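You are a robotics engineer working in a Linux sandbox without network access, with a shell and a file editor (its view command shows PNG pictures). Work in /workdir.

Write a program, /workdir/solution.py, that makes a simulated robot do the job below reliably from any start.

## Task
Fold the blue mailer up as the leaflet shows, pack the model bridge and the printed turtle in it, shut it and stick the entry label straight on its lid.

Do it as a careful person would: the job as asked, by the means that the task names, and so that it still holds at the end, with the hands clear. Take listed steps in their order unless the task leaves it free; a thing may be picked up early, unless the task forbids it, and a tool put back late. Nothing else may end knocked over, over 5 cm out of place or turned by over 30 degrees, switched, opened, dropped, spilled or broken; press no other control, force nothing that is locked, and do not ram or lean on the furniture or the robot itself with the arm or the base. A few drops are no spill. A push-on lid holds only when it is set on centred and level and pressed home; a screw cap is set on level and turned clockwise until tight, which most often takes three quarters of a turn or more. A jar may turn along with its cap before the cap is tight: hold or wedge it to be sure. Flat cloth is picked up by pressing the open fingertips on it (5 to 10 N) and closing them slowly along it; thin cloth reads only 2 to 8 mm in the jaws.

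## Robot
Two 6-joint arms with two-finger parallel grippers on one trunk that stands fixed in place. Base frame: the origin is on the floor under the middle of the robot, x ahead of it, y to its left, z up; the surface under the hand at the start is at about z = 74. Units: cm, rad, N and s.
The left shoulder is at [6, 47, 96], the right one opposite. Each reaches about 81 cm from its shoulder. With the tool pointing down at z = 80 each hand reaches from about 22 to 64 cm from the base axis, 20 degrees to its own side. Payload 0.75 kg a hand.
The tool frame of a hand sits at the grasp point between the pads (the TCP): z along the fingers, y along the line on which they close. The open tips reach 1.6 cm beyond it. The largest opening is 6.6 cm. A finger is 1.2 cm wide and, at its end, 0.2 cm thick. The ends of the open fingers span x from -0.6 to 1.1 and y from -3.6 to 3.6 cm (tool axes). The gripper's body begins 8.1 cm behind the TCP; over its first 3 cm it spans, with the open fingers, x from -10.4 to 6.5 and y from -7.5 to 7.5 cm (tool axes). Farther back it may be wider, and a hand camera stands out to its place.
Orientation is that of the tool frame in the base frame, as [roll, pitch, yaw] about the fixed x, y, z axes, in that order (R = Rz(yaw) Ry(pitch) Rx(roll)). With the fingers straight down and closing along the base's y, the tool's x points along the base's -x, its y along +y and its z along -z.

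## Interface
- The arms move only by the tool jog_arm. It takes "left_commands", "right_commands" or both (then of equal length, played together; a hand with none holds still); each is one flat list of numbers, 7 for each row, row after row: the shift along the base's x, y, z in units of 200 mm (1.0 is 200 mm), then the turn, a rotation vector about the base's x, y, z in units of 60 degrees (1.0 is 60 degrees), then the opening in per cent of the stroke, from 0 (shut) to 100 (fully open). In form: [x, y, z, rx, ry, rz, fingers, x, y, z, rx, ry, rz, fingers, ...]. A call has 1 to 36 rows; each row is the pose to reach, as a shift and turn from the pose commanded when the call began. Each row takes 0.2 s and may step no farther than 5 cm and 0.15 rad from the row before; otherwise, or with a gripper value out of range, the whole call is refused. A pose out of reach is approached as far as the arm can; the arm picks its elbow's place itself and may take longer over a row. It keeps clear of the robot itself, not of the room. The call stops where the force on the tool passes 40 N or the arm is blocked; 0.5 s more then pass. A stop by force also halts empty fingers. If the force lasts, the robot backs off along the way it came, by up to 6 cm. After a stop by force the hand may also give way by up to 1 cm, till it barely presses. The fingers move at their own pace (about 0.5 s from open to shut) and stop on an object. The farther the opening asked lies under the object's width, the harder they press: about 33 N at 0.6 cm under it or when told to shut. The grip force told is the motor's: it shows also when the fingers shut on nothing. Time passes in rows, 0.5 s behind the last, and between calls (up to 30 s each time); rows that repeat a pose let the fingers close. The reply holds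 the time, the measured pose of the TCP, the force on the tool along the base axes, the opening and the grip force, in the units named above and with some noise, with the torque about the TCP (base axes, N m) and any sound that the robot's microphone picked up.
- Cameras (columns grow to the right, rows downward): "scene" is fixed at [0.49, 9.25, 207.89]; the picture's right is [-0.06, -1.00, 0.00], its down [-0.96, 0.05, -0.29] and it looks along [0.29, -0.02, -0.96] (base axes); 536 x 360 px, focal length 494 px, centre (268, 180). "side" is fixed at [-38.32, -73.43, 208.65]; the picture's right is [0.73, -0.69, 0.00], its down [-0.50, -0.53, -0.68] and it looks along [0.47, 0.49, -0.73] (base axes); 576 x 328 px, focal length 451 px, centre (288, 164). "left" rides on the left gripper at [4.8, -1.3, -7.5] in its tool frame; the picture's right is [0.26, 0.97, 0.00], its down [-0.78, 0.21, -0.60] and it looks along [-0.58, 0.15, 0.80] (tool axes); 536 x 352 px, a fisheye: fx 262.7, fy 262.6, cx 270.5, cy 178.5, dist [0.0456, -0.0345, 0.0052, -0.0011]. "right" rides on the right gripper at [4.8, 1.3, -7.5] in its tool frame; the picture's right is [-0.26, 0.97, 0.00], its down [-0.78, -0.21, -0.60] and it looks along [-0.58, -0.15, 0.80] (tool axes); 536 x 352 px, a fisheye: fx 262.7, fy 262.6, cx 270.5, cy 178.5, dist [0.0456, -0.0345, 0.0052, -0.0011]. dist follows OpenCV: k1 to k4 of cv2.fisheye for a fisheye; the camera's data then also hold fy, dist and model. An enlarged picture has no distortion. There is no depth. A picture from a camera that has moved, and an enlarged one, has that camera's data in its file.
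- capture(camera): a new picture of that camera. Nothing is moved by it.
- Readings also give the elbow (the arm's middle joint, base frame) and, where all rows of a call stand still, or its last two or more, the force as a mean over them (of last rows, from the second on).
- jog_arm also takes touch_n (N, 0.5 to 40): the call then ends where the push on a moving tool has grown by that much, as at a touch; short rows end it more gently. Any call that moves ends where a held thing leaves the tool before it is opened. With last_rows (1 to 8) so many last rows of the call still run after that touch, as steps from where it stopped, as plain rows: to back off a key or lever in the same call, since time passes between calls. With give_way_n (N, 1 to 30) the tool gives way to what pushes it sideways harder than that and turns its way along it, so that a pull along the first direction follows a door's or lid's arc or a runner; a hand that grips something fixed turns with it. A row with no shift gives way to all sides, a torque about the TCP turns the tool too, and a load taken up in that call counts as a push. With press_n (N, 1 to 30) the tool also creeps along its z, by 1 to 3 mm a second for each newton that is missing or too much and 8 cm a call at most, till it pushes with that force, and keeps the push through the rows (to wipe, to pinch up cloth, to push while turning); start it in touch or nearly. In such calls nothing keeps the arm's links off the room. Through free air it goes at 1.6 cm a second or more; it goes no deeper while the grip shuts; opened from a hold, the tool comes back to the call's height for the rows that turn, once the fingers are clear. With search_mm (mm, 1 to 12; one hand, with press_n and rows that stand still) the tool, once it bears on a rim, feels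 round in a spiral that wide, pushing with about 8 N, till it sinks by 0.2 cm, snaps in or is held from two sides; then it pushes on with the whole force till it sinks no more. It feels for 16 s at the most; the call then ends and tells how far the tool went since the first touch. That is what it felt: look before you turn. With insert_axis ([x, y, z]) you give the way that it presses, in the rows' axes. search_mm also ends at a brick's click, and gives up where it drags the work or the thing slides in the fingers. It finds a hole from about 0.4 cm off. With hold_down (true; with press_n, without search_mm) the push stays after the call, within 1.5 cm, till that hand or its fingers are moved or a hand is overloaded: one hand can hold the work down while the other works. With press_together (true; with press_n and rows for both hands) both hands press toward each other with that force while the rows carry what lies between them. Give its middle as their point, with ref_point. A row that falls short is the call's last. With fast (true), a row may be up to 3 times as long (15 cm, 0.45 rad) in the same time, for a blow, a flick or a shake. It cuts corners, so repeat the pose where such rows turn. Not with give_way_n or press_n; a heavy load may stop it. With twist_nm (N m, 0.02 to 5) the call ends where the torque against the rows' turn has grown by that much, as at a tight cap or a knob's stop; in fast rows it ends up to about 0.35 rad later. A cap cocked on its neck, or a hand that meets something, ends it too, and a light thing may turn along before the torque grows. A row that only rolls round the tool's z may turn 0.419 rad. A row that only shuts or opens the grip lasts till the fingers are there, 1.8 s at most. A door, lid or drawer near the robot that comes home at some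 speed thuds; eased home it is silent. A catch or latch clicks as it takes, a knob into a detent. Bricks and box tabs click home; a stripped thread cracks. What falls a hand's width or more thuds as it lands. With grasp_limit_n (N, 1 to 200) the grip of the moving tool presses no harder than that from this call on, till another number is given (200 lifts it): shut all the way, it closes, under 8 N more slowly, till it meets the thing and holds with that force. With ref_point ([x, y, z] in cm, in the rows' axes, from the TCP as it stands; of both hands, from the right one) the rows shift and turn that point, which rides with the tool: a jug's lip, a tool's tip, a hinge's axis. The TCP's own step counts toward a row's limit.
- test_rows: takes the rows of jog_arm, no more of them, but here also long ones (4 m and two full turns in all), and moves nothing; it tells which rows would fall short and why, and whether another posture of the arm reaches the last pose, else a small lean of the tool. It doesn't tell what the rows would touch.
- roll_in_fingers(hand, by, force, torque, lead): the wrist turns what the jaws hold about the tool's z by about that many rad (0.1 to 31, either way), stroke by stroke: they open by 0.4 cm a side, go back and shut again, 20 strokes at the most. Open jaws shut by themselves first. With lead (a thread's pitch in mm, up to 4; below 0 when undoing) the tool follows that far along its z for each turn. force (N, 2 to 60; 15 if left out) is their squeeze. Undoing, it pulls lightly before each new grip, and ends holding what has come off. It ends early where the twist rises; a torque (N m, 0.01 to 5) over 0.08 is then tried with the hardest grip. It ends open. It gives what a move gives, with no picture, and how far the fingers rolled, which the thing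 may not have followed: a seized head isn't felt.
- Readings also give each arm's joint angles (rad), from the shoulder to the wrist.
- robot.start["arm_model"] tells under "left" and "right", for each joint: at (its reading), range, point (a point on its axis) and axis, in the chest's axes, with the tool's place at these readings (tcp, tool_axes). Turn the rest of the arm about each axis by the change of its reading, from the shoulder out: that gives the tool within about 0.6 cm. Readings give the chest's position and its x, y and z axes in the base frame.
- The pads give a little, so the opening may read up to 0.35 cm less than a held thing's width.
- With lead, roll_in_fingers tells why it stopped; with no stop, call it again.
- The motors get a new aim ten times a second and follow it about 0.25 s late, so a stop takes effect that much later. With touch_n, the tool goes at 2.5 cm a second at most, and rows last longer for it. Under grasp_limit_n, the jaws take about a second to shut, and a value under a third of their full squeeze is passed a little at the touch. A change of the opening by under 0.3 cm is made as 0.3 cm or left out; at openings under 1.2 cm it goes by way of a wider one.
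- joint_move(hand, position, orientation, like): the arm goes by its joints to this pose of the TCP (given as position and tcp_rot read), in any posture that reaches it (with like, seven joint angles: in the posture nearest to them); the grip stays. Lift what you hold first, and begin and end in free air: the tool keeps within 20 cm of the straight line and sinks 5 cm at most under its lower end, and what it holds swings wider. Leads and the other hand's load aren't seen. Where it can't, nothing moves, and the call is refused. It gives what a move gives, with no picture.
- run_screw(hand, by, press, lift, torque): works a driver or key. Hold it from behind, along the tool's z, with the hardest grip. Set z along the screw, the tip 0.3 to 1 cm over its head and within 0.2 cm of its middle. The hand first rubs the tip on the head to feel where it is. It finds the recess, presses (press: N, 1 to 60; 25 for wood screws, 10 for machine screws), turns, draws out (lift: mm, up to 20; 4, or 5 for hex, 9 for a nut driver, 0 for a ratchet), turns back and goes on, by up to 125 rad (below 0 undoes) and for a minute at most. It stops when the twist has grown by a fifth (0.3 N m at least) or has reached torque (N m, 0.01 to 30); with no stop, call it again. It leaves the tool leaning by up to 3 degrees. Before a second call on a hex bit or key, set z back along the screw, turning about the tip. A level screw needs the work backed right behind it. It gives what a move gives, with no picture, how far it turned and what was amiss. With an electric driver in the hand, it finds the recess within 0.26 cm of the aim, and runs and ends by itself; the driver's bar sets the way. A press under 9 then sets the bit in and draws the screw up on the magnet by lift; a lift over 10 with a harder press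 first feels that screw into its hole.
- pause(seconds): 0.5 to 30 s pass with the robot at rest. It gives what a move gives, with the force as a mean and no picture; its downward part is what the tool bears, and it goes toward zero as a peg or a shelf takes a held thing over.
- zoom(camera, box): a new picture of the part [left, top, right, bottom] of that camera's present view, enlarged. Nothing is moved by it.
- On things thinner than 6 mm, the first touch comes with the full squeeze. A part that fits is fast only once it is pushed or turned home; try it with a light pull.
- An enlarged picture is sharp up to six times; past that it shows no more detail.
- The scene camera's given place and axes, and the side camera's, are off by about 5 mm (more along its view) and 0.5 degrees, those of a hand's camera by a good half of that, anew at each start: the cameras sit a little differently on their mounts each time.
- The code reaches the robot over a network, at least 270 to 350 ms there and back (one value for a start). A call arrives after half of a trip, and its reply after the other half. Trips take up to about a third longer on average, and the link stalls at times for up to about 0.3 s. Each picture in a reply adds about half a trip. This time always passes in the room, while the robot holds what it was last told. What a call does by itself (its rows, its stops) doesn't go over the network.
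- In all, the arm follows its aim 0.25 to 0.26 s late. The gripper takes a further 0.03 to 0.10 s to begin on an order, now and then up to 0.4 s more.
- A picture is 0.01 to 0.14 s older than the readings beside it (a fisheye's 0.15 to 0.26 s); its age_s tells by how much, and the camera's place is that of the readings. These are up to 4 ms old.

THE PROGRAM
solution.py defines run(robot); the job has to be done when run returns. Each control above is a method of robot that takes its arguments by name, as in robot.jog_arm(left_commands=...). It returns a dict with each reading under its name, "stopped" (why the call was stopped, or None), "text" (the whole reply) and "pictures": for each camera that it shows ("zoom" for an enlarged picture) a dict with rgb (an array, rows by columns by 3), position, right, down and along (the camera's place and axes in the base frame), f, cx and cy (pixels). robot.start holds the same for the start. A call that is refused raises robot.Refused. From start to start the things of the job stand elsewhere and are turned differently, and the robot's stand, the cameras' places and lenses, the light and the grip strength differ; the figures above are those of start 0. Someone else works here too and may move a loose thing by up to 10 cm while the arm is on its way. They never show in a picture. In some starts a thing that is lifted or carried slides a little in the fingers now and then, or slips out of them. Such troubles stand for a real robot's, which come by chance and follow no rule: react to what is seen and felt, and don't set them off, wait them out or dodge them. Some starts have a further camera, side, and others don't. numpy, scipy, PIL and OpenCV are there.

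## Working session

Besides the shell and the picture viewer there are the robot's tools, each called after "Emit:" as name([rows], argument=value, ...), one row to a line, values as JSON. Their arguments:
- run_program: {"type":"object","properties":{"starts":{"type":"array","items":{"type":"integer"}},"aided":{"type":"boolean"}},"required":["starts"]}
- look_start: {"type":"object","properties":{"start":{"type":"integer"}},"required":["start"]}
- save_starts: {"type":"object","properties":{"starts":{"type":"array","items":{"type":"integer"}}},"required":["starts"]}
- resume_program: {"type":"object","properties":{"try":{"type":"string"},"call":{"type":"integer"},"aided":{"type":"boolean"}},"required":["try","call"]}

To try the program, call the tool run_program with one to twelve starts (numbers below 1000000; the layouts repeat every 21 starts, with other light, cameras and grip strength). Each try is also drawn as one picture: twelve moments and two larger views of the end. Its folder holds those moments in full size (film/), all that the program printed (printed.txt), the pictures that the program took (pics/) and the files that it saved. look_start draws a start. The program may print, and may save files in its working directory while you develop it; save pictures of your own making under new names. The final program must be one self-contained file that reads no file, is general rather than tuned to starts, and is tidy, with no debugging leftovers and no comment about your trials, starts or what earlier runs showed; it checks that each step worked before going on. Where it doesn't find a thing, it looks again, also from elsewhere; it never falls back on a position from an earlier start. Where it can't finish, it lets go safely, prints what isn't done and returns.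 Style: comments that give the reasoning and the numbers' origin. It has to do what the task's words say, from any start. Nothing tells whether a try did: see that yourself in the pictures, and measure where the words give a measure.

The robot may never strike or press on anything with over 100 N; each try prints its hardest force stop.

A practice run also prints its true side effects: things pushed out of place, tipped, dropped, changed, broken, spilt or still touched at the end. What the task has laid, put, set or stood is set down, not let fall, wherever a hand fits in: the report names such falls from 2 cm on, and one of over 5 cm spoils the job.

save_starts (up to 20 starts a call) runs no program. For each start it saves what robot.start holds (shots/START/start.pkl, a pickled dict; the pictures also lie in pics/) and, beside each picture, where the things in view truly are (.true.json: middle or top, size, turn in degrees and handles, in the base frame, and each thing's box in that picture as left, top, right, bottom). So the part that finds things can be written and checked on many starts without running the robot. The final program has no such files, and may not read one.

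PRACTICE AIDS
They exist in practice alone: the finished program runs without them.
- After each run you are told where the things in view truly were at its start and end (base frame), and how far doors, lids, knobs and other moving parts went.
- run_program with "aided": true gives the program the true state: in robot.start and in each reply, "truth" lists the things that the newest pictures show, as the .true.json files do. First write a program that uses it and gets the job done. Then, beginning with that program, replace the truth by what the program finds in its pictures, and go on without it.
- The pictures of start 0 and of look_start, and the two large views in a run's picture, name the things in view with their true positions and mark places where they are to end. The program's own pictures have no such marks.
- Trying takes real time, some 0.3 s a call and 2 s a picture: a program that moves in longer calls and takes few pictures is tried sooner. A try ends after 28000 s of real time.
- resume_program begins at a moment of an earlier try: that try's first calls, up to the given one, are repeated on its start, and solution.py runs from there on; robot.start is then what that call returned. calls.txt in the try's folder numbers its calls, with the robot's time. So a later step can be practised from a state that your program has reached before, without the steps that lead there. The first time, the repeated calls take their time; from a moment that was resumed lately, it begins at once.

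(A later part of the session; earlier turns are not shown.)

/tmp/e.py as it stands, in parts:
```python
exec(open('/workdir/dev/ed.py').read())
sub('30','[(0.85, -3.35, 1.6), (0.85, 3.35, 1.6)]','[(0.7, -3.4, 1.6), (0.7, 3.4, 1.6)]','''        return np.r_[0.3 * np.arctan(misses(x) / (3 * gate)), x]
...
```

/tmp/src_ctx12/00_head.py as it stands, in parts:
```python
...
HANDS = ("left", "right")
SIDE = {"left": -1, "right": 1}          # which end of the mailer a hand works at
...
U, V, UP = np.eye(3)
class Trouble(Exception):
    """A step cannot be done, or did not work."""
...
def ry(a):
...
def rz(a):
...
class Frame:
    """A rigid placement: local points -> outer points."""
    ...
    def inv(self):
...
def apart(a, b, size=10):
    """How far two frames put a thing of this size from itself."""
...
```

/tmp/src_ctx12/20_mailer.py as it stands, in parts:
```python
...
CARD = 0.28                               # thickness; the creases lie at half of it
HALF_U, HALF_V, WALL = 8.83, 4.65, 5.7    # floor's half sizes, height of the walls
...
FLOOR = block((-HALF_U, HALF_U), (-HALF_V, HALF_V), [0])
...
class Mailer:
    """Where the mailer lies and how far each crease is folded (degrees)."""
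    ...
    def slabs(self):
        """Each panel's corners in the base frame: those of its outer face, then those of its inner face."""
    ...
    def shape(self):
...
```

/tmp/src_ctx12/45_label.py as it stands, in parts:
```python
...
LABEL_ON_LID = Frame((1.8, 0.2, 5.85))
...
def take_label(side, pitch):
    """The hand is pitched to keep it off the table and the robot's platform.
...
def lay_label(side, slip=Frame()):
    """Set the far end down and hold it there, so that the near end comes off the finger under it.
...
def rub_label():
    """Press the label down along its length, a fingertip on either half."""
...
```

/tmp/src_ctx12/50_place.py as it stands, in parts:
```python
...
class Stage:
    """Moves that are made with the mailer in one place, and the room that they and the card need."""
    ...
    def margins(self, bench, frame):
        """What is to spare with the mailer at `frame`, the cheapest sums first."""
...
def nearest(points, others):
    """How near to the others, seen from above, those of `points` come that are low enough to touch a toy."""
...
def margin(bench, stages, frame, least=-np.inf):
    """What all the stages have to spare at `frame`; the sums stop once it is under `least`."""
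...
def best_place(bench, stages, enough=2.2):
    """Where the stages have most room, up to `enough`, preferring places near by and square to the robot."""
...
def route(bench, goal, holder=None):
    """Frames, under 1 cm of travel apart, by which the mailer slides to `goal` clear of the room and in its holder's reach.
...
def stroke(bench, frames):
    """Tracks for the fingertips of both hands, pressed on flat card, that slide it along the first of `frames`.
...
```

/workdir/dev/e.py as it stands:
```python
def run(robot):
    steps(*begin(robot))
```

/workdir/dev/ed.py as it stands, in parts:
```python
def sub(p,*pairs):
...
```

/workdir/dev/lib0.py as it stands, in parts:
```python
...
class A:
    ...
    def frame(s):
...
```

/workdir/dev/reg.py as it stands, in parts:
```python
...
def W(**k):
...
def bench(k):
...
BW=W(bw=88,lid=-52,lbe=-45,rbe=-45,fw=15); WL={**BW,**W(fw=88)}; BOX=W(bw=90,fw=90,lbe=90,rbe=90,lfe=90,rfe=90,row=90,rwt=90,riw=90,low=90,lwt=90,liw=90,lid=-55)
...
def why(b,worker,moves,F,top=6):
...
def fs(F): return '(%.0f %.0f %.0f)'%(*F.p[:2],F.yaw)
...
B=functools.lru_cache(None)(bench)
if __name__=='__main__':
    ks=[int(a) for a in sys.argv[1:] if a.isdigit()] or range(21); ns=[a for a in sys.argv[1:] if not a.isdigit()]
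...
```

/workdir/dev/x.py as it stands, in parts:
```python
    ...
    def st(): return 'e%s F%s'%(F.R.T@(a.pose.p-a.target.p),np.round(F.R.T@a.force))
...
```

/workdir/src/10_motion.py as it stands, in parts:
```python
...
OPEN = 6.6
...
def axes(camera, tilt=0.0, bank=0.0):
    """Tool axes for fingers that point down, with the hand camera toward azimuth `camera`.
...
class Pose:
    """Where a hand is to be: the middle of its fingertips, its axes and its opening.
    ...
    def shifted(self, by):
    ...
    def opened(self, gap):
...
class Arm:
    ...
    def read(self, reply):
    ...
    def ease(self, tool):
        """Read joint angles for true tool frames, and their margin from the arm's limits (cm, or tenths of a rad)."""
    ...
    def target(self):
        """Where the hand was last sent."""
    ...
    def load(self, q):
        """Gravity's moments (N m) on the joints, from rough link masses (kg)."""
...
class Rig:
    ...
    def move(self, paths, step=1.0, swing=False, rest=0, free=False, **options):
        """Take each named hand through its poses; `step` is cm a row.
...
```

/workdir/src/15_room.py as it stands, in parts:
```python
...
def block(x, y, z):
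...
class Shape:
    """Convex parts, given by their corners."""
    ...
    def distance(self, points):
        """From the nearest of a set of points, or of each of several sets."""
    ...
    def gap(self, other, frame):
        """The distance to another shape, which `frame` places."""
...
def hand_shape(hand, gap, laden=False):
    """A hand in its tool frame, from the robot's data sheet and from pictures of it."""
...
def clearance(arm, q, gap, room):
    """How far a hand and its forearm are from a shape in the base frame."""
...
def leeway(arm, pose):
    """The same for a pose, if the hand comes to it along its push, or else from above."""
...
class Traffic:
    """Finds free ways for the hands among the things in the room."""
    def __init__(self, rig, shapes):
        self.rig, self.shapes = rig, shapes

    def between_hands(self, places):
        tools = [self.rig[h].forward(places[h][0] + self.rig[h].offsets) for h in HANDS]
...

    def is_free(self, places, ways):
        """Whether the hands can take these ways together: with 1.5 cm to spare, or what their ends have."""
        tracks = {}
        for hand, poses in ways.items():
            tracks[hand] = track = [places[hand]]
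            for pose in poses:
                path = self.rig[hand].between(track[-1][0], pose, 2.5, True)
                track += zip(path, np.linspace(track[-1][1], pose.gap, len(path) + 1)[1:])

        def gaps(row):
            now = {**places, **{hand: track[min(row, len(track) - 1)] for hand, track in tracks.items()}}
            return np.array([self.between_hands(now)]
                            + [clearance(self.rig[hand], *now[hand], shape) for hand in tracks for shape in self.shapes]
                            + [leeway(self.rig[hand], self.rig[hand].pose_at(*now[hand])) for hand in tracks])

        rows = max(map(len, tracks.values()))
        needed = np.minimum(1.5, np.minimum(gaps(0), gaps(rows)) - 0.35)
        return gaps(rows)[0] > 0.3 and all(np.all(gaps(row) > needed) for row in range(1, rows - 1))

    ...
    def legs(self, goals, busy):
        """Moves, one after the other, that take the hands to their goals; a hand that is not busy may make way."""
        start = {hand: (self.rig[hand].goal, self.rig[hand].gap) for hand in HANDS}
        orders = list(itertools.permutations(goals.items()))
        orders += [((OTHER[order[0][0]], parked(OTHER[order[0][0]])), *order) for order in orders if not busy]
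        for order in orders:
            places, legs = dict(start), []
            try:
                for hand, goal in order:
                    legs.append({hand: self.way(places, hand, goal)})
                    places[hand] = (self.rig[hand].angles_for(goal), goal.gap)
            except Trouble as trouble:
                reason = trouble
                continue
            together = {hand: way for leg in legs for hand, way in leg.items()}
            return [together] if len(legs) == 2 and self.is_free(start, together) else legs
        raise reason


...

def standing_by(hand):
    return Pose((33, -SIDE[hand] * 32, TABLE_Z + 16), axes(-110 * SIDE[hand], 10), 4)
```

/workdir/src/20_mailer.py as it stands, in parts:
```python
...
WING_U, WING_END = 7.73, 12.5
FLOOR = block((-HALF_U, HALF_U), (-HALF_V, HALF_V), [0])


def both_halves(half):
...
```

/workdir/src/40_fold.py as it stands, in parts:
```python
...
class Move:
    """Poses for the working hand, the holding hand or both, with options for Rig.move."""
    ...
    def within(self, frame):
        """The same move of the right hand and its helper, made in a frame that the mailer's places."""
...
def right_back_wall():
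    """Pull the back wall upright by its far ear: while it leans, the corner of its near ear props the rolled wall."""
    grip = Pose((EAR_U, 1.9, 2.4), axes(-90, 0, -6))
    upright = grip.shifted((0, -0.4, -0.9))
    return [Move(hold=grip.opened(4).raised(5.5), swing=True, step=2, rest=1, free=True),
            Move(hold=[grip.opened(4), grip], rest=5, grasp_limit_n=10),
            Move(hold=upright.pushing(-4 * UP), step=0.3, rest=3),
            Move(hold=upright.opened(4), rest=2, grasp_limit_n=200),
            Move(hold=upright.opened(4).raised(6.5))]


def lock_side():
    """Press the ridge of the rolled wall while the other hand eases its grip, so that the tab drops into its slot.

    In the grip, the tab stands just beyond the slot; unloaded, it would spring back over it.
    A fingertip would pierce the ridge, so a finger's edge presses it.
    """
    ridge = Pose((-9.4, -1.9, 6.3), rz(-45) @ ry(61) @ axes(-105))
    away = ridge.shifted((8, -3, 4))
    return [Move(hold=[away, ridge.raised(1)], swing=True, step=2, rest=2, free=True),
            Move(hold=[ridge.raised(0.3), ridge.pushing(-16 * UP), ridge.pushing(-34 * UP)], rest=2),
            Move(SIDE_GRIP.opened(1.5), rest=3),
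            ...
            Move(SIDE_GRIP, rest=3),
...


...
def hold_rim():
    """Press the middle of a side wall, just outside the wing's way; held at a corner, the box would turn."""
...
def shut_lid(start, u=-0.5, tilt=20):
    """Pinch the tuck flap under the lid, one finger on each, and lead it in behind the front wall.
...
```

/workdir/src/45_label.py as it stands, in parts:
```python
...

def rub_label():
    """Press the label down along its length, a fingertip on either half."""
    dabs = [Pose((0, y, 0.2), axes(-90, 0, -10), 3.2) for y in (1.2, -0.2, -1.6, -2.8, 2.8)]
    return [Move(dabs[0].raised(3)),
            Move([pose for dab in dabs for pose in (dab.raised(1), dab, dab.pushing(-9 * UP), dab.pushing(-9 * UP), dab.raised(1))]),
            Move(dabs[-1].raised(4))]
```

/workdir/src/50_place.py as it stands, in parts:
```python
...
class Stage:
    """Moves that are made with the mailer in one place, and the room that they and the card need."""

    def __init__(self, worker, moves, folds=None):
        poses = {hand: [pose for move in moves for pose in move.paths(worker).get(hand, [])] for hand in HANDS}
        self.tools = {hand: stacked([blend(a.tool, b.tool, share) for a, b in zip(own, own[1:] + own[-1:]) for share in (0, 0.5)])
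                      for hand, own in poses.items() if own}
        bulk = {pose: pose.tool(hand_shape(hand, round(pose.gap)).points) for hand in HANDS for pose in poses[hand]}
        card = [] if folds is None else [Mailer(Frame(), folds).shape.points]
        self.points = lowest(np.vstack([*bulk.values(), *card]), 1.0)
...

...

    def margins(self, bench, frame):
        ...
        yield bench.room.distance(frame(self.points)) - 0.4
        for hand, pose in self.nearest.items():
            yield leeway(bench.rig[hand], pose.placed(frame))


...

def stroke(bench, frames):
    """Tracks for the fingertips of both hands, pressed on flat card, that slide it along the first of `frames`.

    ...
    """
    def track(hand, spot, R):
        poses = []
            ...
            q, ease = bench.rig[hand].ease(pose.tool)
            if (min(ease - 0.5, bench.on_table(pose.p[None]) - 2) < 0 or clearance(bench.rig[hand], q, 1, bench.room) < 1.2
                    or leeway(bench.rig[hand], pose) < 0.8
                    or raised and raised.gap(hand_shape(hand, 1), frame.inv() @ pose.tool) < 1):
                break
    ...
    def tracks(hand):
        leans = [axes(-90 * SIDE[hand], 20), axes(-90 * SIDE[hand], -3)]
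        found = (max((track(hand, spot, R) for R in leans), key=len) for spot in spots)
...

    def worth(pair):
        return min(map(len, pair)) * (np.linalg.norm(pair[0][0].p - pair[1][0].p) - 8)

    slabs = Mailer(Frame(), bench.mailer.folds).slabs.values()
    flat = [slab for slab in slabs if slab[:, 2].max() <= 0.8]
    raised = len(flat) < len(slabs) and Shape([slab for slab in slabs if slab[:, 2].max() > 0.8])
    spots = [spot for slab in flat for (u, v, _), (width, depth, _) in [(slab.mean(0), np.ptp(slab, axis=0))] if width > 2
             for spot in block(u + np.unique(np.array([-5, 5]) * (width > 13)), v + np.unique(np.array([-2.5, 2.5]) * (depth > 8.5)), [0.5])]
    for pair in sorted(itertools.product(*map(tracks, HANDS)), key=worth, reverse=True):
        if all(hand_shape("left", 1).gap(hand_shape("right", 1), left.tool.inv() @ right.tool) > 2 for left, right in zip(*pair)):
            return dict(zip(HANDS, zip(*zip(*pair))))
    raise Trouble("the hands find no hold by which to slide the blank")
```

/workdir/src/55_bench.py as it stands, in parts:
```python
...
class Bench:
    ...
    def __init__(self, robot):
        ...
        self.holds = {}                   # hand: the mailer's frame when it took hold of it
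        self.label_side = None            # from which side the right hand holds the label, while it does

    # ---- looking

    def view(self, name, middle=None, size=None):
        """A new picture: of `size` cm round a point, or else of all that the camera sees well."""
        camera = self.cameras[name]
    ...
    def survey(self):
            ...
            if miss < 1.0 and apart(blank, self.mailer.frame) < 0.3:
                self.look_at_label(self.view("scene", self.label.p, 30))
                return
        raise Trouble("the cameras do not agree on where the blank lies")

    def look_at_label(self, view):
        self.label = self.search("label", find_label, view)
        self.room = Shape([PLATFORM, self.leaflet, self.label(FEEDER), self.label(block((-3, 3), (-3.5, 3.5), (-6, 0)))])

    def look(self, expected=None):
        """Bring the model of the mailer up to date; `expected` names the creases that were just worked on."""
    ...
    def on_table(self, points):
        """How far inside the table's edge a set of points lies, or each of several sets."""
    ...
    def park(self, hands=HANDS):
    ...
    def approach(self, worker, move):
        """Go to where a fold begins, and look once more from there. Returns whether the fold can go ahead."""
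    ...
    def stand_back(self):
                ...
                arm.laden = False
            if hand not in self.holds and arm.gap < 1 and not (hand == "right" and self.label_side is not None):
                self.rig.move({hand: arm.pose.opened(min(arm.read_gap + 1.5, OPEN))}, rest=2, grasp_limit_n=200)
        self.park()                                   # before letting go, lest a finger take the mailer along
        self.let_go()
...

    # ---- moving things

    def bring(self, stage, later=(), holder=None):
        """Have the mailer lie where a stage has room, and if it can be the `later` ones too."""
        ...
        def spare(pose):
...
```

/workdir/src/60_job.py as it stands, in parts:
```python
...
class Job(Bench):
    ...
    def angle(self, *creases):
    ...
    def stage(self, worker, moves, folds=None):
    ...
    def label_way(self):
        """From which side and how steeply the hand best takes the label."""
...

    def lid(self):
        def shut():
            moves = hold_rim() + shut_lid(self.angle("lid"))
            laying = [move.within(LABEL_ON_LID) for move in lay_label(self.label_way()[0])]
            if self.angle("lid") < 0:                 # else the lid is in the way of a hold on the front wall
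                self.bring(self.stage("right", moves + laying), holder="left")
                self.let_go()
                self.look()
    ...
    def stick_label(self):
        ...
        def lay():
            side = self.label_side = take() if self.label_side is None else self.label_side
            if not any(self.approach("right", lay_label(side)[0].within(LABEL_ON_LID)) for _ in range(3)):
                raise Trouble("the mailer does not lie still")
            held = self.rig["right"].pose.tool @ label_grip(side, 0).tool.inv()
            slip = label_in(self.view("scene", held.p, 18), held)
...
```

```bash
cd /workdir && cat dev/ed.py && cat > /tmp/p1.py <<'E'
exec(open('/workdir/dev/ed.py').read())
sub('40','''    A fingertip would pierce the ridge, so a finger's edge presses it.
    """
    ridge = Pose((-9.4, -1.9, 6.3), rz(-45) @ ry(61) @ axes(-105))
    away = ridge.shifted((8, -3, 4))''','''    A fingertip's corner would pierce the ridge, so the tips stand out by 1 cm and a finger's edge presses.
    """
    ridge = Pose((-10.3, -1.9, 6.3), rz(-45) @ ry(62) @ axes(-105))
    away = ridge.shifted((9, -3, 4))''',
'''            Move(hold=upright.opened(4).raised(6.5))]''','''            Move(hold=[upright.opened(4).raised(6.5), upright.opened(4).shifted((4, -2, 6.5))])]''')
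sub('50','''    """Moves that are made with the mailer in one place, and the room that they and the card need."""

    def __init__(self, worker, moves, folds=None):
''','''    """Moves that are made with the mailer in one place, and the room that they and the card need.

    `beside` are points in the base frame of which the shut box has to stay clear.
    """

    def __init__(self, worker, moves, folds=None, beside=None):
        self.beside = beside
''','''        for hand, pose in self.nearest.items():
            yield leeway''','''        if self.beside is not None:
            yield SHUT_BOX.distance(frame.inv()(self.beside)) - 0.4
        for hand, pose in self.nearest.items():
            yield leeway''',
'''    flat = [slab for slab in slabs if slab[:, 2].max() <= 0.8]
    raised = len(flat) < len(slabs) and Shape([slab for slab in slabs if slab[:, 2].max() > 0.8])
    spots = [spot for slab in flat for (u, v, _), (width, depth, _) in [(slab.mean(0), np.ptp(slab, axis=0))] if width > 2
             for spot in block(u + np.unique(np.array([-5, 5]) * (width > 13)), v + np.unique(np.array([-2.5, 2.5]) * (depth > 8.5)), [0.5])]
''','''    if "lid" in bench.locked:
        spots, raised = block((-5.5, 5.5), [0.5], [WALL + 0.4]), None
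    else:
        spots = [spot for slab in slabs if slab[:, 2].max() <= 0.8 for spot in spots_on(slab)]
        raised = [slab for slab in slabs if slab[:, 2].max() > 0.8]
        raised = raised and Shape(raised)
''','''    def worth(pair):
        return min(map''','''    def spots_on(slab):
        (u, v, _), (width, depth, _) = slab.mean(0), np.ptp(slab, axis=0)
        across = (u - 5, u + 5) if width > 13 else [u] * int(width > 2)
        return block(across, (v - 2.5, v + 2.5) if depth > 8.5 else [v], [0.5])

    def worth(pair):
        return min(map''')
sub('20','''FLOOR = block((-HALF_U, HALF_U), (-HALF_V, HALF_V), [0])
''','''FLOOR = block((-HALF_U, HALF_U), (-HALF_V, HALF_V), [0])
SHUT_BOX = Shape([np.vstack([FLOOR, FLOOR + (WALL + CARD) * UP])])
''')
sub('55','''            if hand not in self.holds and arm.gap < 1 and not (hand == "right" and self.label_side is not None):
                self.rig.move({hand: arm.pose.opened(min(arm.read_gap + 1.5, OPEN))}, rest=2, grasp_limit_n=200)
''','''                self.rig.move({hand: arm.pose.opened(arm.read_gap + 0.8)}, rest=2)
            if hand in self.holds or hand == "right" and self.label_side is not None:
                continue
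            if arm.gap < 1:                           # wide enough for a folded wall to lose its spring
                self.rig.move({hand: arm.pose.opened(min(arm.read_gap + 3.5, OPEN))}, rest=2, grasp_limit_n=200)
            if self.mailer and self.mailer.shape.distance(arm.pose.p[None]) < 4:
                self.draw_back(hand)
''','''    # ---- moving things
''','''    def draw_back(self, hand):
        """Draw a hand back along its fingers, which frees them however the card lies round them."""
        traffic = Traffic(self.rig, [self.room])
        for pose in map(self.rig[hand].target.backed, (7, 5, 3)):
            with contextlib.suppress(OutOfReach):
                if traffic.is_free(traffic.start, {hand: [pose]}, least=0.5):
                    self.rig.move({hand: pose})
                    return

    # ---- moving things
''')
sub('15','''        self.rig, self.shapes = rig, shapes
''','''        self.rig, self.shapes = rig, shapes
        self.start = {hand: (rig[hand].goal, rig[hand].gap) for hand in HANDS}
''','''    def is_free(self, places, ways):
        """Whether the hands can take these ways together: with 1.5 cm to spare, or what their ends have."""
''','''    def is_free(self, places, ways, least=-np.inf):
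        """Whether the hands can take these ways together: with 1.5 cm to spare, or what their ends have.

        At their ends they may touch the work, unless `least` says what they have to keep to spare.
        """
''','''        needed = np.minimum(1.5, np.minimum(gaps(0), gaps(rows)) - 0.35)
        return gaps(rows)[0] > 0.3 and all(''','''        last = gaps(rows)
        needed = np.minimum(1.5, np.minimum(gaps(0), last) - 0.35)
        return last[0] > 0.3 and last.min() > least and all(''',
'''        start = {hand: (self.rig[hand].goal, self.rig[hand].gap) for hand in HANDS}
''','','dict(start), []','dict(self.start), []','self.is_free(start, together)','self.is_free(self.start, together)','\n\n\n\ndef standing_by','\n\n\ndef standing_by')
sub('45','\n\n\n\ndef rub_label','\n\n\ndef rub_label')
sub('60','''    def lid(self):
        def shut():
            moves = hold_rim() + shut_lid(self.angle("lid"))
            laying = [move.within(LABEL_ON_LID) for move in lay_label(self.label_way()[0])]
            if self.angle("lid") < 0:                 # else the lid is in the way of a hold on the front wall
                self.bring(self.stage("right", moves + laying), holder="left")
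''','''    def labelling(self, before=()):
        """The stage for laying the label, which also leaves the hand room to take it from the feeder."""
        side, pitch = self.label_way()
        moves = [*before, *(move.within(LABEL_ON_LID) for move in lay_label(side) + rub_label())]
        return Stage("right", moves, self.mailer.folds, self.label(Stage("right", take_label(side, pitch)).points))

    def lid(self):
        def shut():
            if self.angle("lid") < 0:                 # else the lid is in the way of a hold on the front wall
                self.bring(self.labelling(hold_rim() + shut_lid(self.angle("lid"))), holder="left")
''','''            self.look_at_label(self.view("scene", self.label.p, 30))
            side, pitch = self.label_way()
''','''            self.look_at_label(self.view("scene", self.label.p, 30))
            if margin(self, [self.labelling()], self.mailer.frame) < 0:
                self.bring(self.labelling())
                self.park()
                self.look()
            side, pitch = self.label_way()
''','''            if not any(self.approach("right", lay_label(side)[0].within(LABEL_ON_LID)) for _ in range(3)):
                raise Trouble("the mailer does not lie still")
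''','''            unhidden = self.mailer
            if not any(self.approach("right", lay_label(side)[0].within(LABEL_ON_LID)) for _ in range(3)):
                raise Trouble("the mailer does not lie still")
            if apart(unhidden.frame, self.mailer.frame) < 0.8:            # then the look without hands was the truer one
                self.mailer = unhidden
''','''            self.label_side = None
            if not slip:
                raise Trouble("the label is not in the fingers")
            slip = slip if apart(slip, Frame()) > 1.3 else Frame()        # less is within the picture's error
''','''            self.label_side = None
            if not slip:
                raise Trouble("the label is not in the fingers")
            if apart(slip, Frame()) < 1.6:            # picture and grip each err by about 1.5 degrees
                slip = Frame(R=rz(slip.yaw / 2))
''')
E
python3 /tmp/p1.py && ./mk.sh && cat dryall.sh && cat dev/dry.py | head -70
```

```text
def sub(p,*pairs):
    p=p if p.startswith('/') else __import__('glob').glob('/workdir/src/%s*.py'%p)[0]
    s=open(p).read()
    for a,b in zip(pairs[::2],pairs[1::2]):
        assert a in s,(p,a); s=s.replace(a,b,1)
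    open(p,'w').write(s)
def cut(p,a,b,new):
    p=p if p.startswith('/') else __import__('glob').glob('/workdir/src/%s*.py'%p)[0]
    s=open(p).read(); i=s.index(a); j=s.index(b,i) if b else len(s); open(p,'w').write(s[:i]+new+s[j:])
#!/bin/bash
cd /workdir; export OMP_NUM_THREADS=1
L=${@:-$(seq 0 20)}
[ -z "$SHOW" ] && echo $L | tr ' ' '\n' | xargs -P 2 -I{} sh -c 'python3 dev/dry.py {} > /tmp/dry_{}.txt 2>&1'
for s in $L; do f=/tmp/dry_$s.txt; echo "$s: d$(grep -c ' drag' $f) s$(grep -c '  slide' $f) c$(grep -c carried $f) r$(grep -c 'Once more' $f) $(tail -1 $f | cut -c1-200 | sed 's/== 14: /OK /') $(grep 'Once more' $f | head -1 | cut -c18-)"; done
# dry.py START...: run solution.py with a perfect robot and perfect perception
import sys,pickle,os,numpy as np
sys.path.insert(0,'/workdir/dev')
os.makedirs('/tmp/dry',exist_ok=True); os.chdir('/tmp/dry')
LAY=pickle.load(open('/workdir/dev/lay.pkl','rb'))
import glob
SRC=''.join(open(f).read() for f in sorted(glob.glob('/workdir/src/*.py')))+open('/workdir/dev/dev.py').read()+'RESUME=None\nFROM=None\n'+open('/workdir/dev/e.py').read()
def one(st):
    G={'__name__':'sol','DRY':True}; exec(compile(SRC,'/workdir/solution.py','exec'),G)
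    S=pickle.load(open(f'/workdir/shots/{st}/start.pkl','rb')); L=LAY[st%21]; ot=G['on_table']; clock=[0]; toys={n:ot(*L[n]) for n in('bridge','turtle')}
    class R:
        start=S
        class Refused(Exception): pass
        def jog_arm(s,**k): clock[0]+=1+.2*len(k.get('left_commands') or k['right_commands'])/7; return {**S,'clock':clock[0]}
        def zoom(s,**k): clock[0]+=.5; return {'pictures':{'zoom':None}}
    def take(self,reply):
        for a in self.arms.values(): a.q=a.goal.copy(); a.read_gap=max(a.gap,3*a.laden)
        self.clicks+=1
    cnt=__import__('itertools').count()
    class V:
        def __init__(s,rig,name,p): s.name=name
        def hide(s,c): pass
    G['Rig'].take=take; G.update(View=V,find_table=lambda v:L['table'],find_leaflet=lambda v,t:L['leaflet'],find_label=lambda v:ot(*L['label'])@G['Frame']((0,0,7.5)),find_mailer=lambda v,m,t:G['Mailer'](ot(*L['blank'])),
        calibrate=lambda r,v,b:(b,0),agreement=lambda v,m:1,label_in=lambda v,f:G['Frame']() if next(cnt) else None,find_toy=lambda v,t:toys[t.name],toy_patch=lambda v,t:(toys[t.name].p[:2],20))
    exec(open('/workdir/dev/dry_more.py').read(),G)
    old=G['Bench'].carry
    def carry(s,toy,places,**k): old(s,toy,places,**k); toys[toy.name]=s.toys.get(toy.name) or Packed(s)
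    class Packed:
        def __init__(s,b): s.b=b
        p=property(lambda s:s.b.mailer.frame.p)
    G['Bench'].carry=carry; print('START',st); G['run'](R())
for a in sys.argv[1:]: one(int(a))
```

```bash
cd /workdir && awk '/^def find_label/,/^def label_in/' src/30_vision.py; (time ./dryall.sh) 2>&1 | tail -25
```

```text
def find_label(view):
    """The white label on the dark feeder, with its y axis pointing into that: roughly, then finely."""
    chart = BENCH
    for _ in range(2):
        white = label_paper(chart, view, LABEL_Z)
        dark = chart.seen(view, np.float32(view.light < 0.65), LABEL_Z) * (1 - white)
        image = white - dark - 0.5 * chart.seen(view, np.float32(view.wood), LABEL_Z)
        place, match = best_match(chart, image, [rectangle(*LABEL_HALF)], 1.4, np.arange(0, 180, 9 / chart.scale))
        ahead, behind = (sample(dark, chart.cells(place(block((-4, 0, 4), (5 * s, 7 * s), [0])))).mean() for s in (1, -1))
        chart = Chart(place.p[:2] - 9, place.p[:2] + 9, 13)
    return place @ Frame((LABEL_Z - TABLE_Z) * UP, rz(180 * (behind > ahead))) if match > 0.65 else None


def toy_patch(view, toy):
    """The middle of the largest patch of a toy's colour, and its area (cm2)."""
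    cells = np.argwhere(largest_patch(BENCH.seen(view, np.float32(view.shows(toy)), TABLE_Z + toy.level) > 0.5))
    return BENCH.points(cells.sum(0)[::-1] / max(len(cells), 1)), len(cells) / BENCH.scale ** 2


def find_toy(view, toy):
    """A toy by its colour and outline, with its x axis along it."""
    middle = toy_patch(view, toy)[0]
    chart = Chart(middle - 7, middle + 7, 12)
    mask = chart.seen(view, np.float32(view.shows(toy)), TABLE_Z + toy.level)
    place, match = best_match(chart, 2 * mask - 1, toy.outlines, 0.7)
    return place if match > 0.65 else None


FINGER_CORNERS = np.array([(0.7, -3.4, 1.6), (0.7, 3.4, 1.6)])      # of the open fingers' ends, tool frame


def finger_corners(views):
    """Where a hand's camera shows them: the farthest points of what is grey and dark in all its views."""
    camera = copy.copy(views[0])
    camera.eye = camera.rig[camera.name].camera
    beside = np.sort([np.maximum(np.ptp(view.rgb, axis=2) / view.level, view.light - 0.45) for view in views], axis=0)[-2]
    found = []
    for corner in FINGER_CORNERS:
        expected, root = camera.pixels([corner, corner * (0, 1.25, 1)])
        pixels = expected + block(*2 * [np.arange(-20, 20, 0.25)], [0])[:, :2]
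        values = sample(beside, pixels).reshape(160, 160)
        finger = pixels[largest_patch(values < np.percentile(values, 65) / 2).ravel()]
        found.append(finger[np.argsort(finger @ (root - expected))[:30]].mean(0))
    return np.array(found)


def calibrate(rig, views, blank):
    """Fit the joints' offsets and the cameras' mounts so that all views agree on the flat blank's outline.

    Returns where the blank truly lies, and how far its edges remain off (pixels).
    """
    chart, flat = Chart((-30, -20), (30, 35), 40), Mailer(Frame())
    mask = chart.drawn(flat.slabs.values())
    beyond = (cv2.distanceTransform(1 - mask, cv2.DIST_L2, 0) - cv2.distanceTransform(mask, cv2.DIST_L2, 0)) / chart.scale
    edges = [view.card_edges() for view in views]
    corners = [(own[0], finger_corners(own)) for own in ([view for view in views if view.name == hand] for hand in HANDS)]
    # How large each unknown may be (cm and rad), after the robot's data sheet. The last is the blur's
    # share in the outline (pixels).
    sizes = np.r_[2 * ([0.02, 0.02, 0.02, 0.04, 0.04, 0.04] + [0.3] * 3 + [0.005] * 3),
                  0.5, 0.5, 1.0, [0.009] * 3, 5, 5, 0.1, 0.5]

    def adopt(x):
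        x = x * sizes
        for hand, part in zip(HANDS, x[:24].reshape(2, 2, 6)):
            rig[hand].offsets, rig[hand].mount = part
        rig.scene_mount = x[24:30]
        for view in views:
            view.place()
        return blank @ Frame((x[30], x[31], 0), rz(np.degrees(x[32]))), x[33]

    def distances(view, pixels, frame):
        return sample(beyond, chart.cells(frame.inv()(view.points(pixels, TABLE_Z + CARD))))

    def misses(x):
        frame, blur = adopt(x)
        return np.concatenate([distances(view, pixels, frame) / grain - blur for view, pixels, grain in chosen])

    def cost(x, gate):
        """Stray pixels count little; so does each of the others, for those of a view share their errors."""
        outline = 0.3 * np.arctan(misses(x) / (3 * gate))
        fingers = [view.pixels(view.tool(FINGER_CORNERS)) - pixels for view, pixels in corners]
        return np.r_[outline, np.ravel(fingers), x]

    x = np.zeros(len(sizes))
    for gate in (5, 2.5, 1.2, 0.5, 0.25):
        frame, chosen = adopt(x)[0], []
        for view, (pixels, out) in zip(views, edges):
            here = distances(view, pixels, frame)
            grain = np.linalg.norm(view.points(pixels + out, TABLE_Z) - view.points(pixels, TABLE_Z), axis=1)
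            agrees = distances(view, pixels + out, frame) - here > 0.6 * grain
            keep = np.flatnonzero(agrees & (np.abs(here) < gate) & (grain < 0.5))
            keep = keep[::len(keep) // 300 + 1]
            chosen.append((view, pixels[keep], grain[keep]))
        x = least_squares(cost, x, lambda x, gate: approx_fprime(x, cost, 0.01, gate), max_nfev=12, args=(gate,)).x
    return adopt(x)[0], np.median(np.abs(misses(x)))


def fit_mailer(views, mailer, loose, doubts):
    """Bring the model to the pictures: its place, and the creases that are `loose`.

    `doubts` gives a range of angles for each crease that may be anywhere in it. Differences are
    blurred, less and less, so that edges attract each other from afar and still settle finely.
    """
    def model(x):
        return Mailer(on_table(*x[:3]), {**mailer.folds, **dict(zip(loose, x[3:]))})

    def differences(x, blur):
        guess, parts = model(x), []
        for view, (known, blue) in zip(views, evidence):
            shrink = min(1, view.grain(mailer.frame.p) / blur)
            coarse = cv2.resize(view.render(guess) * known - blue, None, fx=shrink, fy=shrink, interpolation=cv2.INTER_AREA)
            parts.append(cv2.GaussianBlur(coarse, (0, 0), 1).ravel())
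        return np.concatenate(parts)

    def scan():
        for name, (low, high) in doubts.items():
            i = 3 + loose.index(name)
            tries = [np.r_[x[:i], angle, x[i + 1:]] for angle in (x[i], *range(low, high + 1, 5))]
            costs = [np.sum(differences(t, 0.25) ** 2) + 0.01 * abs(t[i] - mailer.folds[name])
                     + 100 * max(0, TABLE_Z - 0.4 - model(t).slabs[name][:, 2].min()) for t in tries]
            x[i] = expected[i] = tries[np.argmin(costs)][i]

    evidence = [(np.abs(view.card), np.maximum(view.card, 0)) for view in views]
    expected = np.array([*mailer.frame.p[:2], mailer.frame.yaw, *(mailer.folds[name] for name in loose)])
    levers = np.array([1, 1, 4] + [5 if name == "lid" else 9 for name in loose])      # what shifts an edge by 1 cm
    trust = np.array([0.1] * 3 + [0.4] * len(loose))
    x = expected.copy()
    for blur in (1.2, 1.0, 0.6, 0.5, 0.3, 0.2, 0.2):
        if blur in (1.2, 0.5):
            scan()
        slopes = np.array([(differences(x + d, blur) - differences(x - d, blur)) / blur for d in np.diag(levers) * blur / 2])
        pull = slopes @ differences(x, blur) + trust ** 2 * (x - expected) / levers
        x -= levers * np.clip(np.linalg.solve(slopes @ slopes.T + np.diag(trust ** 2), pull), -2 * blur, 2 * blur)
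    return model(x)


def agreement(view, mailer):
    """How well a view bears the model out, inside its outline and 1.5 cm round it: up to 1."""
    inside = view.render(mailer)
    pattern = 2.0 * inside - cv2.dilate(inside, np.ones((int(3 / view.grain(mailer.frame.p)),) * 2))
    return np.sum(pattern * view.card) / (1 + np.sum(np.abs(pattern * view.card)))

0: d2 s3 c2 r4 FAIL 5 fold and lock the right side wall 335 Trouble('the right side wall springs open') side_wall:2034 : the right side wall is not in the fingers.
1: d3 s3 c2 r4 FAIL 5 fold and lock the right side wall 371 Trouble('the right side wall springs open') side_wall:2034 : the right side wall is not in the fingers.
2: d2 s1 c2 r4 FAIL 5 fold and lock the right side wall 303 Trouble('the right side wall springs open') side_wall:2034 : the right side wall is not in the fingers.
3: d3 s4 c1 r4 FAIL 5 fold and lock the right side wall 346 Trouble('the right side wall springs open') side_wall:2034 : the right side wall is not in the fingers.
4: d3 s1 c1 r4 FAIL 5 fold and lock the right side wall 347 Trouble('the right side wall springs open') side_wall:2034 : the right side wall is not in the fingers.
5: d2 s0 c1 r3 FAIL 2 fold the front wall up 150 Trouble('the front wall does not stay up') front_wall:2002 : the hands find no hold by which to slide the blank.
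6: d2 s2 c2 r4 FAIL 5 fold and lock the right side wall 316 Trouble('the right side wall springs open') side_wall:2034 : the right side wall is not in the fingers.
7: d3 s4 c1 r4 FAIL 5 fold and lock the right side wall 337 Trouble('the right side wall springs open') side_wall:2034 : the right side wall is not in the fingers.
8: d2 s1 c2 r4 FAIL 5 fold and lock the right side wall 309 Trouble('the right side wall springs open') side_wall:2034 : the right side wall is not in the fingers.
9: d3 s2 c2 r4 FAIL 5 fold and lock the right side wall 325 Trouble('the right side wall springs open') side_wall:2034 : the right side wall is not in the fingers.
10: d2 s3 c2 r4 FAIL 5 fold and lock the right side wall 343 Trouble('the right side wall springs open') side_wall:2034 : the right side wall is not in the fingers.
11: d3 s3 c2 r4 FAIL 5 fold and lock the right side wall 373 Trouble('the right side wall springs open') side_wall:2034 : the right side wall is not in the fingers.
12: d2 s2 c0 r4 FAIL 5 fold and lock the right side wall 293 Trouble('the right side wall springs open') side_wall:2034 : the right side wall is not in the fingers.
13: d2 s1 c2 r4 FAIL 5 fold and lock the right side wall 307 Trouble('the right side wall springs open') side_wall:2034 : the right side wall is not in the fingers.
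14: d2 s4 c1 r4 FAIL 5 fold and lock the right side wall 344 Trouble('the right side wall springs open') side_wall:2034 : the right side wall is not in the fingers.
15: d2 s3 c2 r4 FAIL 5 fold and lock the right side wall 335 Trouble('the right side wall springs open') side_wall:2034 : the right side wall is not in the fingers.
16: d2 s1 c2 r4 FAIL 5 fold and lock the right side wall 306 Trouble('the right side wall springs open') side_wall:2034 : the right side wall is not in the fingers.
17: d2 s3 c2 r4 FAIL 5 fold and lock the right side wall 334 Trouble('the right side wall springs open') side_wall:2034 : the right side wall is not in the fingers.
18: d3 s2 c2 r4 FAIL 5 fold and lock the right side wall 333 Trouble('the right side wall springs open') side_wall:2034 : the right side wall is not in the fingers.
19: d3 s3 c2 r4 FAIL 5 fold and lock the right side wall 343 Trouble('the right side wall springs open') side_wall:2034 : the right side wall is not in the fingers.
20: d2 s2 c1 r4 FAIL 5 fold and lock the right side wall 311 Trouble('the right side wall springs open') side_wall:2034 : the right side wall is not in the fingers.

real	5m58.696s
user	11m4.436s
sys	0m38.487s
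```

```bash
cd /workdir && sed -i 's/a.read_gap=max(a.gap,3\*a.laden)/a.read_gap=max(a.gap,3*a.laden,.9)/' dev/dry.py && cat /tmp/dry_5.txt | cut -c1-130 | head -20; OMP_NUM_THREADS=1 python3 dev/reg.py 5 wing back wingR backR frontL frontR; python3 - <<'E'
import pickle,numpy as np
np.set_printoptions(suppress=True,precision=1,linewidth=200)
L=pickle.load(open('/workdir/dev/lay.pkl','rb'))[5]
print(L['label'],L['blank'],np.array(L['leaflet']).round(0).tolist(),np.array(L['table']).min(0),np.array(L['table']).max(0))
E
```

```text
START 5
== 0: call 42, 81 s sim, 1 real
  carried 53 turtle (46.0 50.0 0)
  drag 84 (28.0 15.0 -110) got (28.2 15.4 -113)
  L 98 (28.2 15.4 -113) a1.00  llw=24
  drag 109 (31.0 6.0 -80) got (30.6 6.6 -83)
  L 131 (30.6 6.6 -83) a1.00  fw=15 bw=88 lid=-52 lbe=-45 llw=20 rbe=-45
== 1: call 131, 279 s sim, 20 real
  P 142 Once more: the hands find no hold by which to slide the blank.
  P 147 Once more: the hands find no hold by which to slide the blank.
  P 149 Once more: the hands find no hold by which to slide the blank.
FAIL 2 fold the front wall up 150 Trouble('the front wall does not stay up') front_wall:2002
   back 5 (31 6 -80) 0.6 Hcmd0.6@1.1 Wleaf1.1@1.0 Hplat1.7@6.0 Hj11.8@6.0 Wcmd2.0@8.6 Wj52.2@7.4
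   backR 5 (29 22 -100) -1.2 Wj3-1.2@8.6 Wfeed-1.1@1.0 Wj1-1.0@1.4 Wcmd-0.5@8.6 Hcmd-0.3@6.1 Hplat-0.0@6.0
   frontL 5 (37 6 -135) 1.0 Wplat1.0@0.0 Hsing1.0@1.0 Hplat1.4@4.0 Wcmd1.4@1.0 Wj51.5@1.0 Hcmd1.9@4.0
   frontR 5 (37 2 -120) 0.4 Wj10.6@1.0 Wplat1.1@1.0 Wcmd1.5@1.0
(43.3, -12.6, -79.0) (38.4, 15.2, 102.0) [[61.0, -13.0, 74.0], [55.0, 30.0, 74.0], [75.0, -11.0, 74.0], [70.0, 31.0, 74.0], [75.0, -11.0, 102.0], [69.0, 31.0, 102.0], [61.0, -13.0, 65.0], [55.0, 30.0, 65.0], [75.0, -11.0, 65.0], [70.0, 31.0, 65.0]] [ 17.3 -59.3] [87.3 74.7]
```

```bash
cd /workdir && cat > /tmp/a3.py <<'E'
import sys; sys.argv=sys.argv[:1]
exec(open('/workdir/dev/reg.py').read().replace("__name__=='__main__'","False"))
b=bench(5); b.mailer=Mailer(on_table(30.6,6.6,-83),{**BW,**W(llw=20)}); goal=on_table(37,6,-135)
for it in range(4):
    fr=route(b,goal); print([fs(f) for f in fr[::3]])
    try: t=stroke(b,fr)
    except Trouble:
        F=fr[0]; slabs=Mailer(Frame(),b.mailer.folds).slabs.values(); raised=Shape([s for s in slabs if s[:,2].max()>.8])
        for h in HANDS:
          for u in(-18,-11.7,-5,5,11.7,18):
            for tl in(20,-3):
                p=Pose(F((u,0,.5)),axes(-90*SIDE[h],tl),1,force=-19*UP); q,e=b.rig[h].ease(p.tool)
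                if e>0: print(h,u,tl,'ease %.1f room %.1f lee %.1f raised %.1f'%(e,clearance(b.rig[h],q,1,b.room),leeway(b.rig[h],p),raised.gap(hand_shape(h,1),F.inv()@p.tool)))
        break
    n=len(t['left']); print(n,len(fr),[b.mailer.frame.inv()(t[h][0].p) for h in HANDS]); b.mailer=Mailer(fr[n-1],b.mailer.folds)
    if n>=len(fr)-1: break
E
OMP_NUM_THREADS=1 python3 /tmp/a3.py
```

```text
['(31 7 -83)', '(32 9 -90)', '(33 10 -98)', '(34 11 -107)', '(35 10 -116)', '(36 9 -123)', '(36 7 -130)']
9 21 [array([-17.9,   2.5,   0.5]), array([11.7, -2.5,  0.5])]
['(34 10 -104)', '(35 10 -113)', '(35 9 -121)', '(36 8 -128)', '(37 6 -135)']
left -18 20 ease 4.3 room 12.0 lee 12.3 raised 4.3
left -18 -3 ease 6.0 room 12.8 lee 12.4 raised 2.4
left -11.7 20 ease 4.0 room 11.5 lee 10.9 raised 1.8
left -11.7 -3 ease 6.1 room 11.5 lee 11.0 raised -0.5
left -5 20 ease 3.8 room 9.9 lee 9.2 raised -0.0
left -5 -3 ease 5.4 room 9.9 lee 9.4 raised 0.6
left 5 20 ease 4.3 room 7.0 lee 6.9 raised 0.9
left 5 -3 ease 3.7 room 4.8 lee 7.1 raised 0.6
left 11.7 20 ease 4.2 room 5.3 lee 5.4 raised 0.9
left 11.7 -3 ease 2.0 room 3.3 lee 5.5 raised 0.6
left 18 20 ease 2.8 room 3.3 lee 4.0 raised 0.7
right 5 20 ease 2.7 room 5.5 lee 7.1 raised 0.0
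right 11.7 20 ease 4.5 room 2.1 lee 5.4 raised 0.4
right 11.7 -3 ease 2.6 room 4.8 lee 5.5 raised 1.0
right 18 20 ease 3.5 room 2.0 lee 3.8 raised 3.4
right 18 -3 ease 4.5 room 2.2 lee 4.0 raised 1.3
```

```bash
cd /workdir && cat > /tmp/p2.py <<'E'
exec(open('/workdir/dev/ed.py').read())
sub('50','def stroke(bench, frames):','def stroke(bench, frames, spare=1.0, turns=(0,)):',
'''            if (min(ease - 0.5, bench.on_table(pose.p[None]) - 2) < 0 or clearance(bench.rig[hand], q, 1, bench.room) < 1.2
                    or leeway(bench.rig[hand], pose) < 0.8
                    or raised and raised.gap(hand_shape(hand, 1), frame.inv() @ pose.tool) < 1):''',
'''            if (ease < 0.5 or bench.on_table(pose.p[None]) < 2 or leeway(bench.rig[hand], pose) < 0.8
                    or clearance(bench.rig[hand], q, 1, bench.room) < spare + 0.2
                    or raised and raised.gap(hand_shape(hand, 1), frame.inv() @ pose.tool) < spare):''',
'''[axes(-90 * SIDE[hand], 20), axes(-90 * SIDE[hand], -3)]''','''[axes(turn - 90 * SIDE[hand], tilt) for turn in turns for tilt in (20, -3)]''',
'''    raise Trouble("the hands find no hold''','''    if spare == 1.0:                                  # a tight place: with less to spare, and more ways to turn the hands
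        return stroke(bench, frames, 0.5, (0, -25, 25))
    raise Trouble("the hands find no hold''')
E
python3 /tmp/p2.py; OMP_NUM_THREADS=1 python3 /tmp/a3.py; ./mk.sh;  ./dryall.sh 5 3 0 1 7 9
```

```text
['(31 7 -83)', '(32 9 -90)', '(33 10 -98)', '(34 11 -107)', '(35 10 -116)', '(36 9 -123)', '(36 7 -130)']
9 21 [array([-17.9,   2.5,   0.5]), array([11.7, -2.5,  0.5])]
['(34 10 -104)', '(35 10 -113)', '(35 9 -121)', '(36 8 -128)', '(37 6 -135)']
13 13 [array([-18. ,   2.5,   0.5]), array([ 5. , -2.5,  0.5])]
5: d3 s9 c4 r0 OK call 567, 1211 s sim, 73 real 
3: d3 s9 c3 r1 OK call 523, 1050 s sim, 60 real : the hands find no hold by which to slide the blank.
0: d2 s5 c4 r0 OK call 509, 1068 s sim, 43 real 
1: d3 s5 c4 r0 OK call 544, 1130 s sim, 58 real 
7: d3 s10 c3 r0 OK call 539, 1130 s sim, 56 real 
9: d3 s5 c4 r0 OK call 503, 1059 s sim, 44 real 
```

```bash
cd /workdir && head -9 /tmp/dry_3.txt | cut -c1-130; OMP_NUM_THREADS=1 python3 dev/reg.py 3 wing back wingR backR; python3 - <<'E'
import pickle,numpy as np
np.set_printoptions(suppress=True,precision=1,linewidth=200)
L=pickle.load(open('/workdir/dev/lay.pkl','rb'))[3]
print(L['label'],L['blank'],np.array(L['leaflet']).round(0).tolist()[:2],np.array(L['table']).min(0),np.array(L['table']).max(0))
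E
```

```text
START 3
== 0: call 42, 80 s sim, 2 real
  carried 53 bridge (46.0 50.0 180)
  drag 74 (28.0 7.5 -90) got (28.0 7.5 -90)
  L 88 (28.0 7.5 -90) a1.00  rlw=24
  drag 99 (30.0 6.0 -90) got (30.0 6.0 -90)
  L 121 (30.0 6.0 -90) a1.00  fw=15 bw=88 lid=-52 lbe=-45 rbe=-45 rlw=20
== 1: call 121, 250 s sim, 18 real
  drag 143 (45.0 1.5 -80) got (45.0 1.5 -80)
   back 3 (30 -2 -85) 1.0 Hcmd0.6@6.1 Hplat0.9@6.0 Wleaf1.2@1.4
   backR 3 (30 6 -90) 1.2 Hcmd0.7@6.1 Hplat1.0@6.0 Wfeed1.3@11.0 Wj11.6@1.4 Wlabel2.2@11.0
(37.4, -26.1, -115.0) (35.5, 7.8, -142.0) [[62.0, -29.0, 74.0], [56.0, 14.0, 74.0]] [ 19.  -67.7] [90.  73.7]
```

```bash
cd /workdir && grep -B4 -A6 'Once more' /tmp/dry_3.txt | cut -c1-130;  cat > /tmp/a4.py <<'E'
import sys; sys.argv=sys.argv[:1]
exec(open('/workdir/dev/reg.py').read().replace("__name__=='__main__'","False"))
for k in range(21):
    b=bench(k); b.mailer=Mailer(on_table(40,0,-90),{**BOX,**W(llw=90,rlw=90,tf=55)}); st=b.labelling(hold_rim()+shut_lid(-55)); F=best_place(b,[st]); m=list(st.margins(b,F))
    if min(m)<1.8: print(k,b.label_way(),fs(F),np.array(m),why(b,'right',hold_rim()+shut_lid(-55)+[m.within(LABEL_ON_LID) for m in lay_label(b.label_way()[0])+rub_label()],F,3))
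E
OMP_NUM_THREADS=1 python3 /tmp/a4.py
```

```text
  slide 479 (35.0 -1.5 -80) got (35.0 -1.5 -80)
  L 500 (35.0 -1.5 -80) a1.00  lid=91 tf=88
== 13: call 500, 1016 s sim, 58 real
  label_in 502 None
  P 504 Once more: the hands find no hold by which to slide the blank.
  label_in 508 (0.0 0.0 0)
  label_in 510 (0.0 0.0 0)
  label_in 512 (0.0 0.0 0)
  label_in 514 (0.0 0.0 0)
  label_in 523 (0.0 0.0 0)
== 14: call 523, 1050 s sim, 60 real
0 (20, 17) (40 -2 -100) [15.4  1.4  1.4  2.2 19.1  1.8] Wplat1.4@16.0 Wreach1.4@3.0 Hj11.4@14.0
1 (45, 17) (37 0 -95) [ 6.5  1.4  1.4  0.9 14.7  1.4] Wplat1.0@16.0 Wcmd1.4@16.0 Wreach1.5@3.0
2 (45, 17) (38 0 -100) [13.1  1.9  1.7 27.7 17.1  1.8] Wplat1.5@16.0 Wcmd1.8@16.0 Wreach1.9@3.0
3 (-45, 17) (35 -2 -80) [ 9.4 -0.5 -0.5 -0.4  7.9 -0.1] Wplat-0.5@16.0 Wj1-0.5@12.3 Wcmd-0.1@16.0
4 (45, 17) (38 0 -100) [ 2.1  1.9  1.7 18.9 17.1  1.8] Wplat1.5@16.0 Wcmd1.8@16.0 Wreach1.9@3.0
5 (45, 17) (38 4 -110) [12.1  1.   0.7  6.  20.   1.2] Wplat0.7@16.0 Wreach1.0@3.0 Wcmd1.2@16.0
6 (60, 25) (39 -4 -90) [17.1  0.9  3.4 19.2 15.3  3.9] Hj11.3@14.0 Hreach1.6@13.0 Wj31.9@16.0
7 (45, 57) (38 0 -100) [14.1  1.9  1.7 17.6 17.1  1.8] Wplat1.5@16.0 Wcmd1.8@16.0 Wreach1.9@3.0
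8 (45, 17) (38 0 -100) [ 7.8  1.9  1.7 22.2 17.1  1.8] Wplat1.5@16.0 Wcmd1.8@16.0 Wreach1.9@3.0
9 (45, 25) (38 0 -100) [13.8  1.9  1.7 23.9 17.1  1.8] Wplat1.5@16.0 Wcmd1.8@16.0 Wreach1.9@3.0
10 (45, 17) (38 0 -100) [11.7  1.9  1.7 15.7 17.1  1.8] Wplat1.5@16.0 Wcmd1.8@16.0 Wreach1.9@3.0
11 (20, 17) (40 -2 -100) [ 9.3  1.4  1.4  1.4 19.1  1.8] Wplat1.4@16.0 Hj11.4@14.0 Wreach1.4@3.0
12 (60, 17) (39 -4 -90) [ 4.3  0.9  3.4  6.3 15.3  3.9] Hj11.4@14.0 Hreach1.6@13.0 Wj31.9@16.0
13 (60, 17) (39 -4 -90) [13.5  0.9  3.4 18.5 15.3  3.9] Hj11.4@14.0 Hreach1.6@13.0 Wj31.9@16.0
14 (-45, 25) (40 -6 -90) [13.1 -0.6  3.5 -0.7 16.3  4.2] Wj1-0.6@12.3 Hreach-0.2@13.0 Hj10.0@14.0
15 (20, 17) (40 -2 -100) [13.7  1.4  1.4  1.4 19.1  1.8] Wplat1.4@16.0 Wreach1.4@3.0 Hj11.4@14.0
16 (45, 25) (38 0 -100) [ 8.   1.9  1.7 10.5 17.1  1.8] Wplat1.5@16.0 Wcmd1.8@16.0 Wreach1.9@3.0
17 (45, 17) (38 0 -100) [ 7.   1.9  1.7 10.7 17.1  1.8] Wplat1.5@16.0 Wcmd1.8@16.0 Wreach1.9@3.0
18 (45, 17) (38 0 -100) [ 3.9  1.9  1.7 12.8 17.1  1.8] Wplat1.5@16.0 Wcmd1.8@16.0 Wreach1.9@3.0
19 (20, 17) (39 -4 -90) [ 6.4  1.4  1.3  3.  15.3  1.8] Wplat1.3@16.0 Hj11.4@14.0 Hreach1.6@13.0
20 (45, 17) (38 0 -100) [12.6  1.9  1.7 23.1 17.1  1.8] Wplat1.5@16.0 Wcmd1.8@16.0 Wreach1.9@3.0
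```

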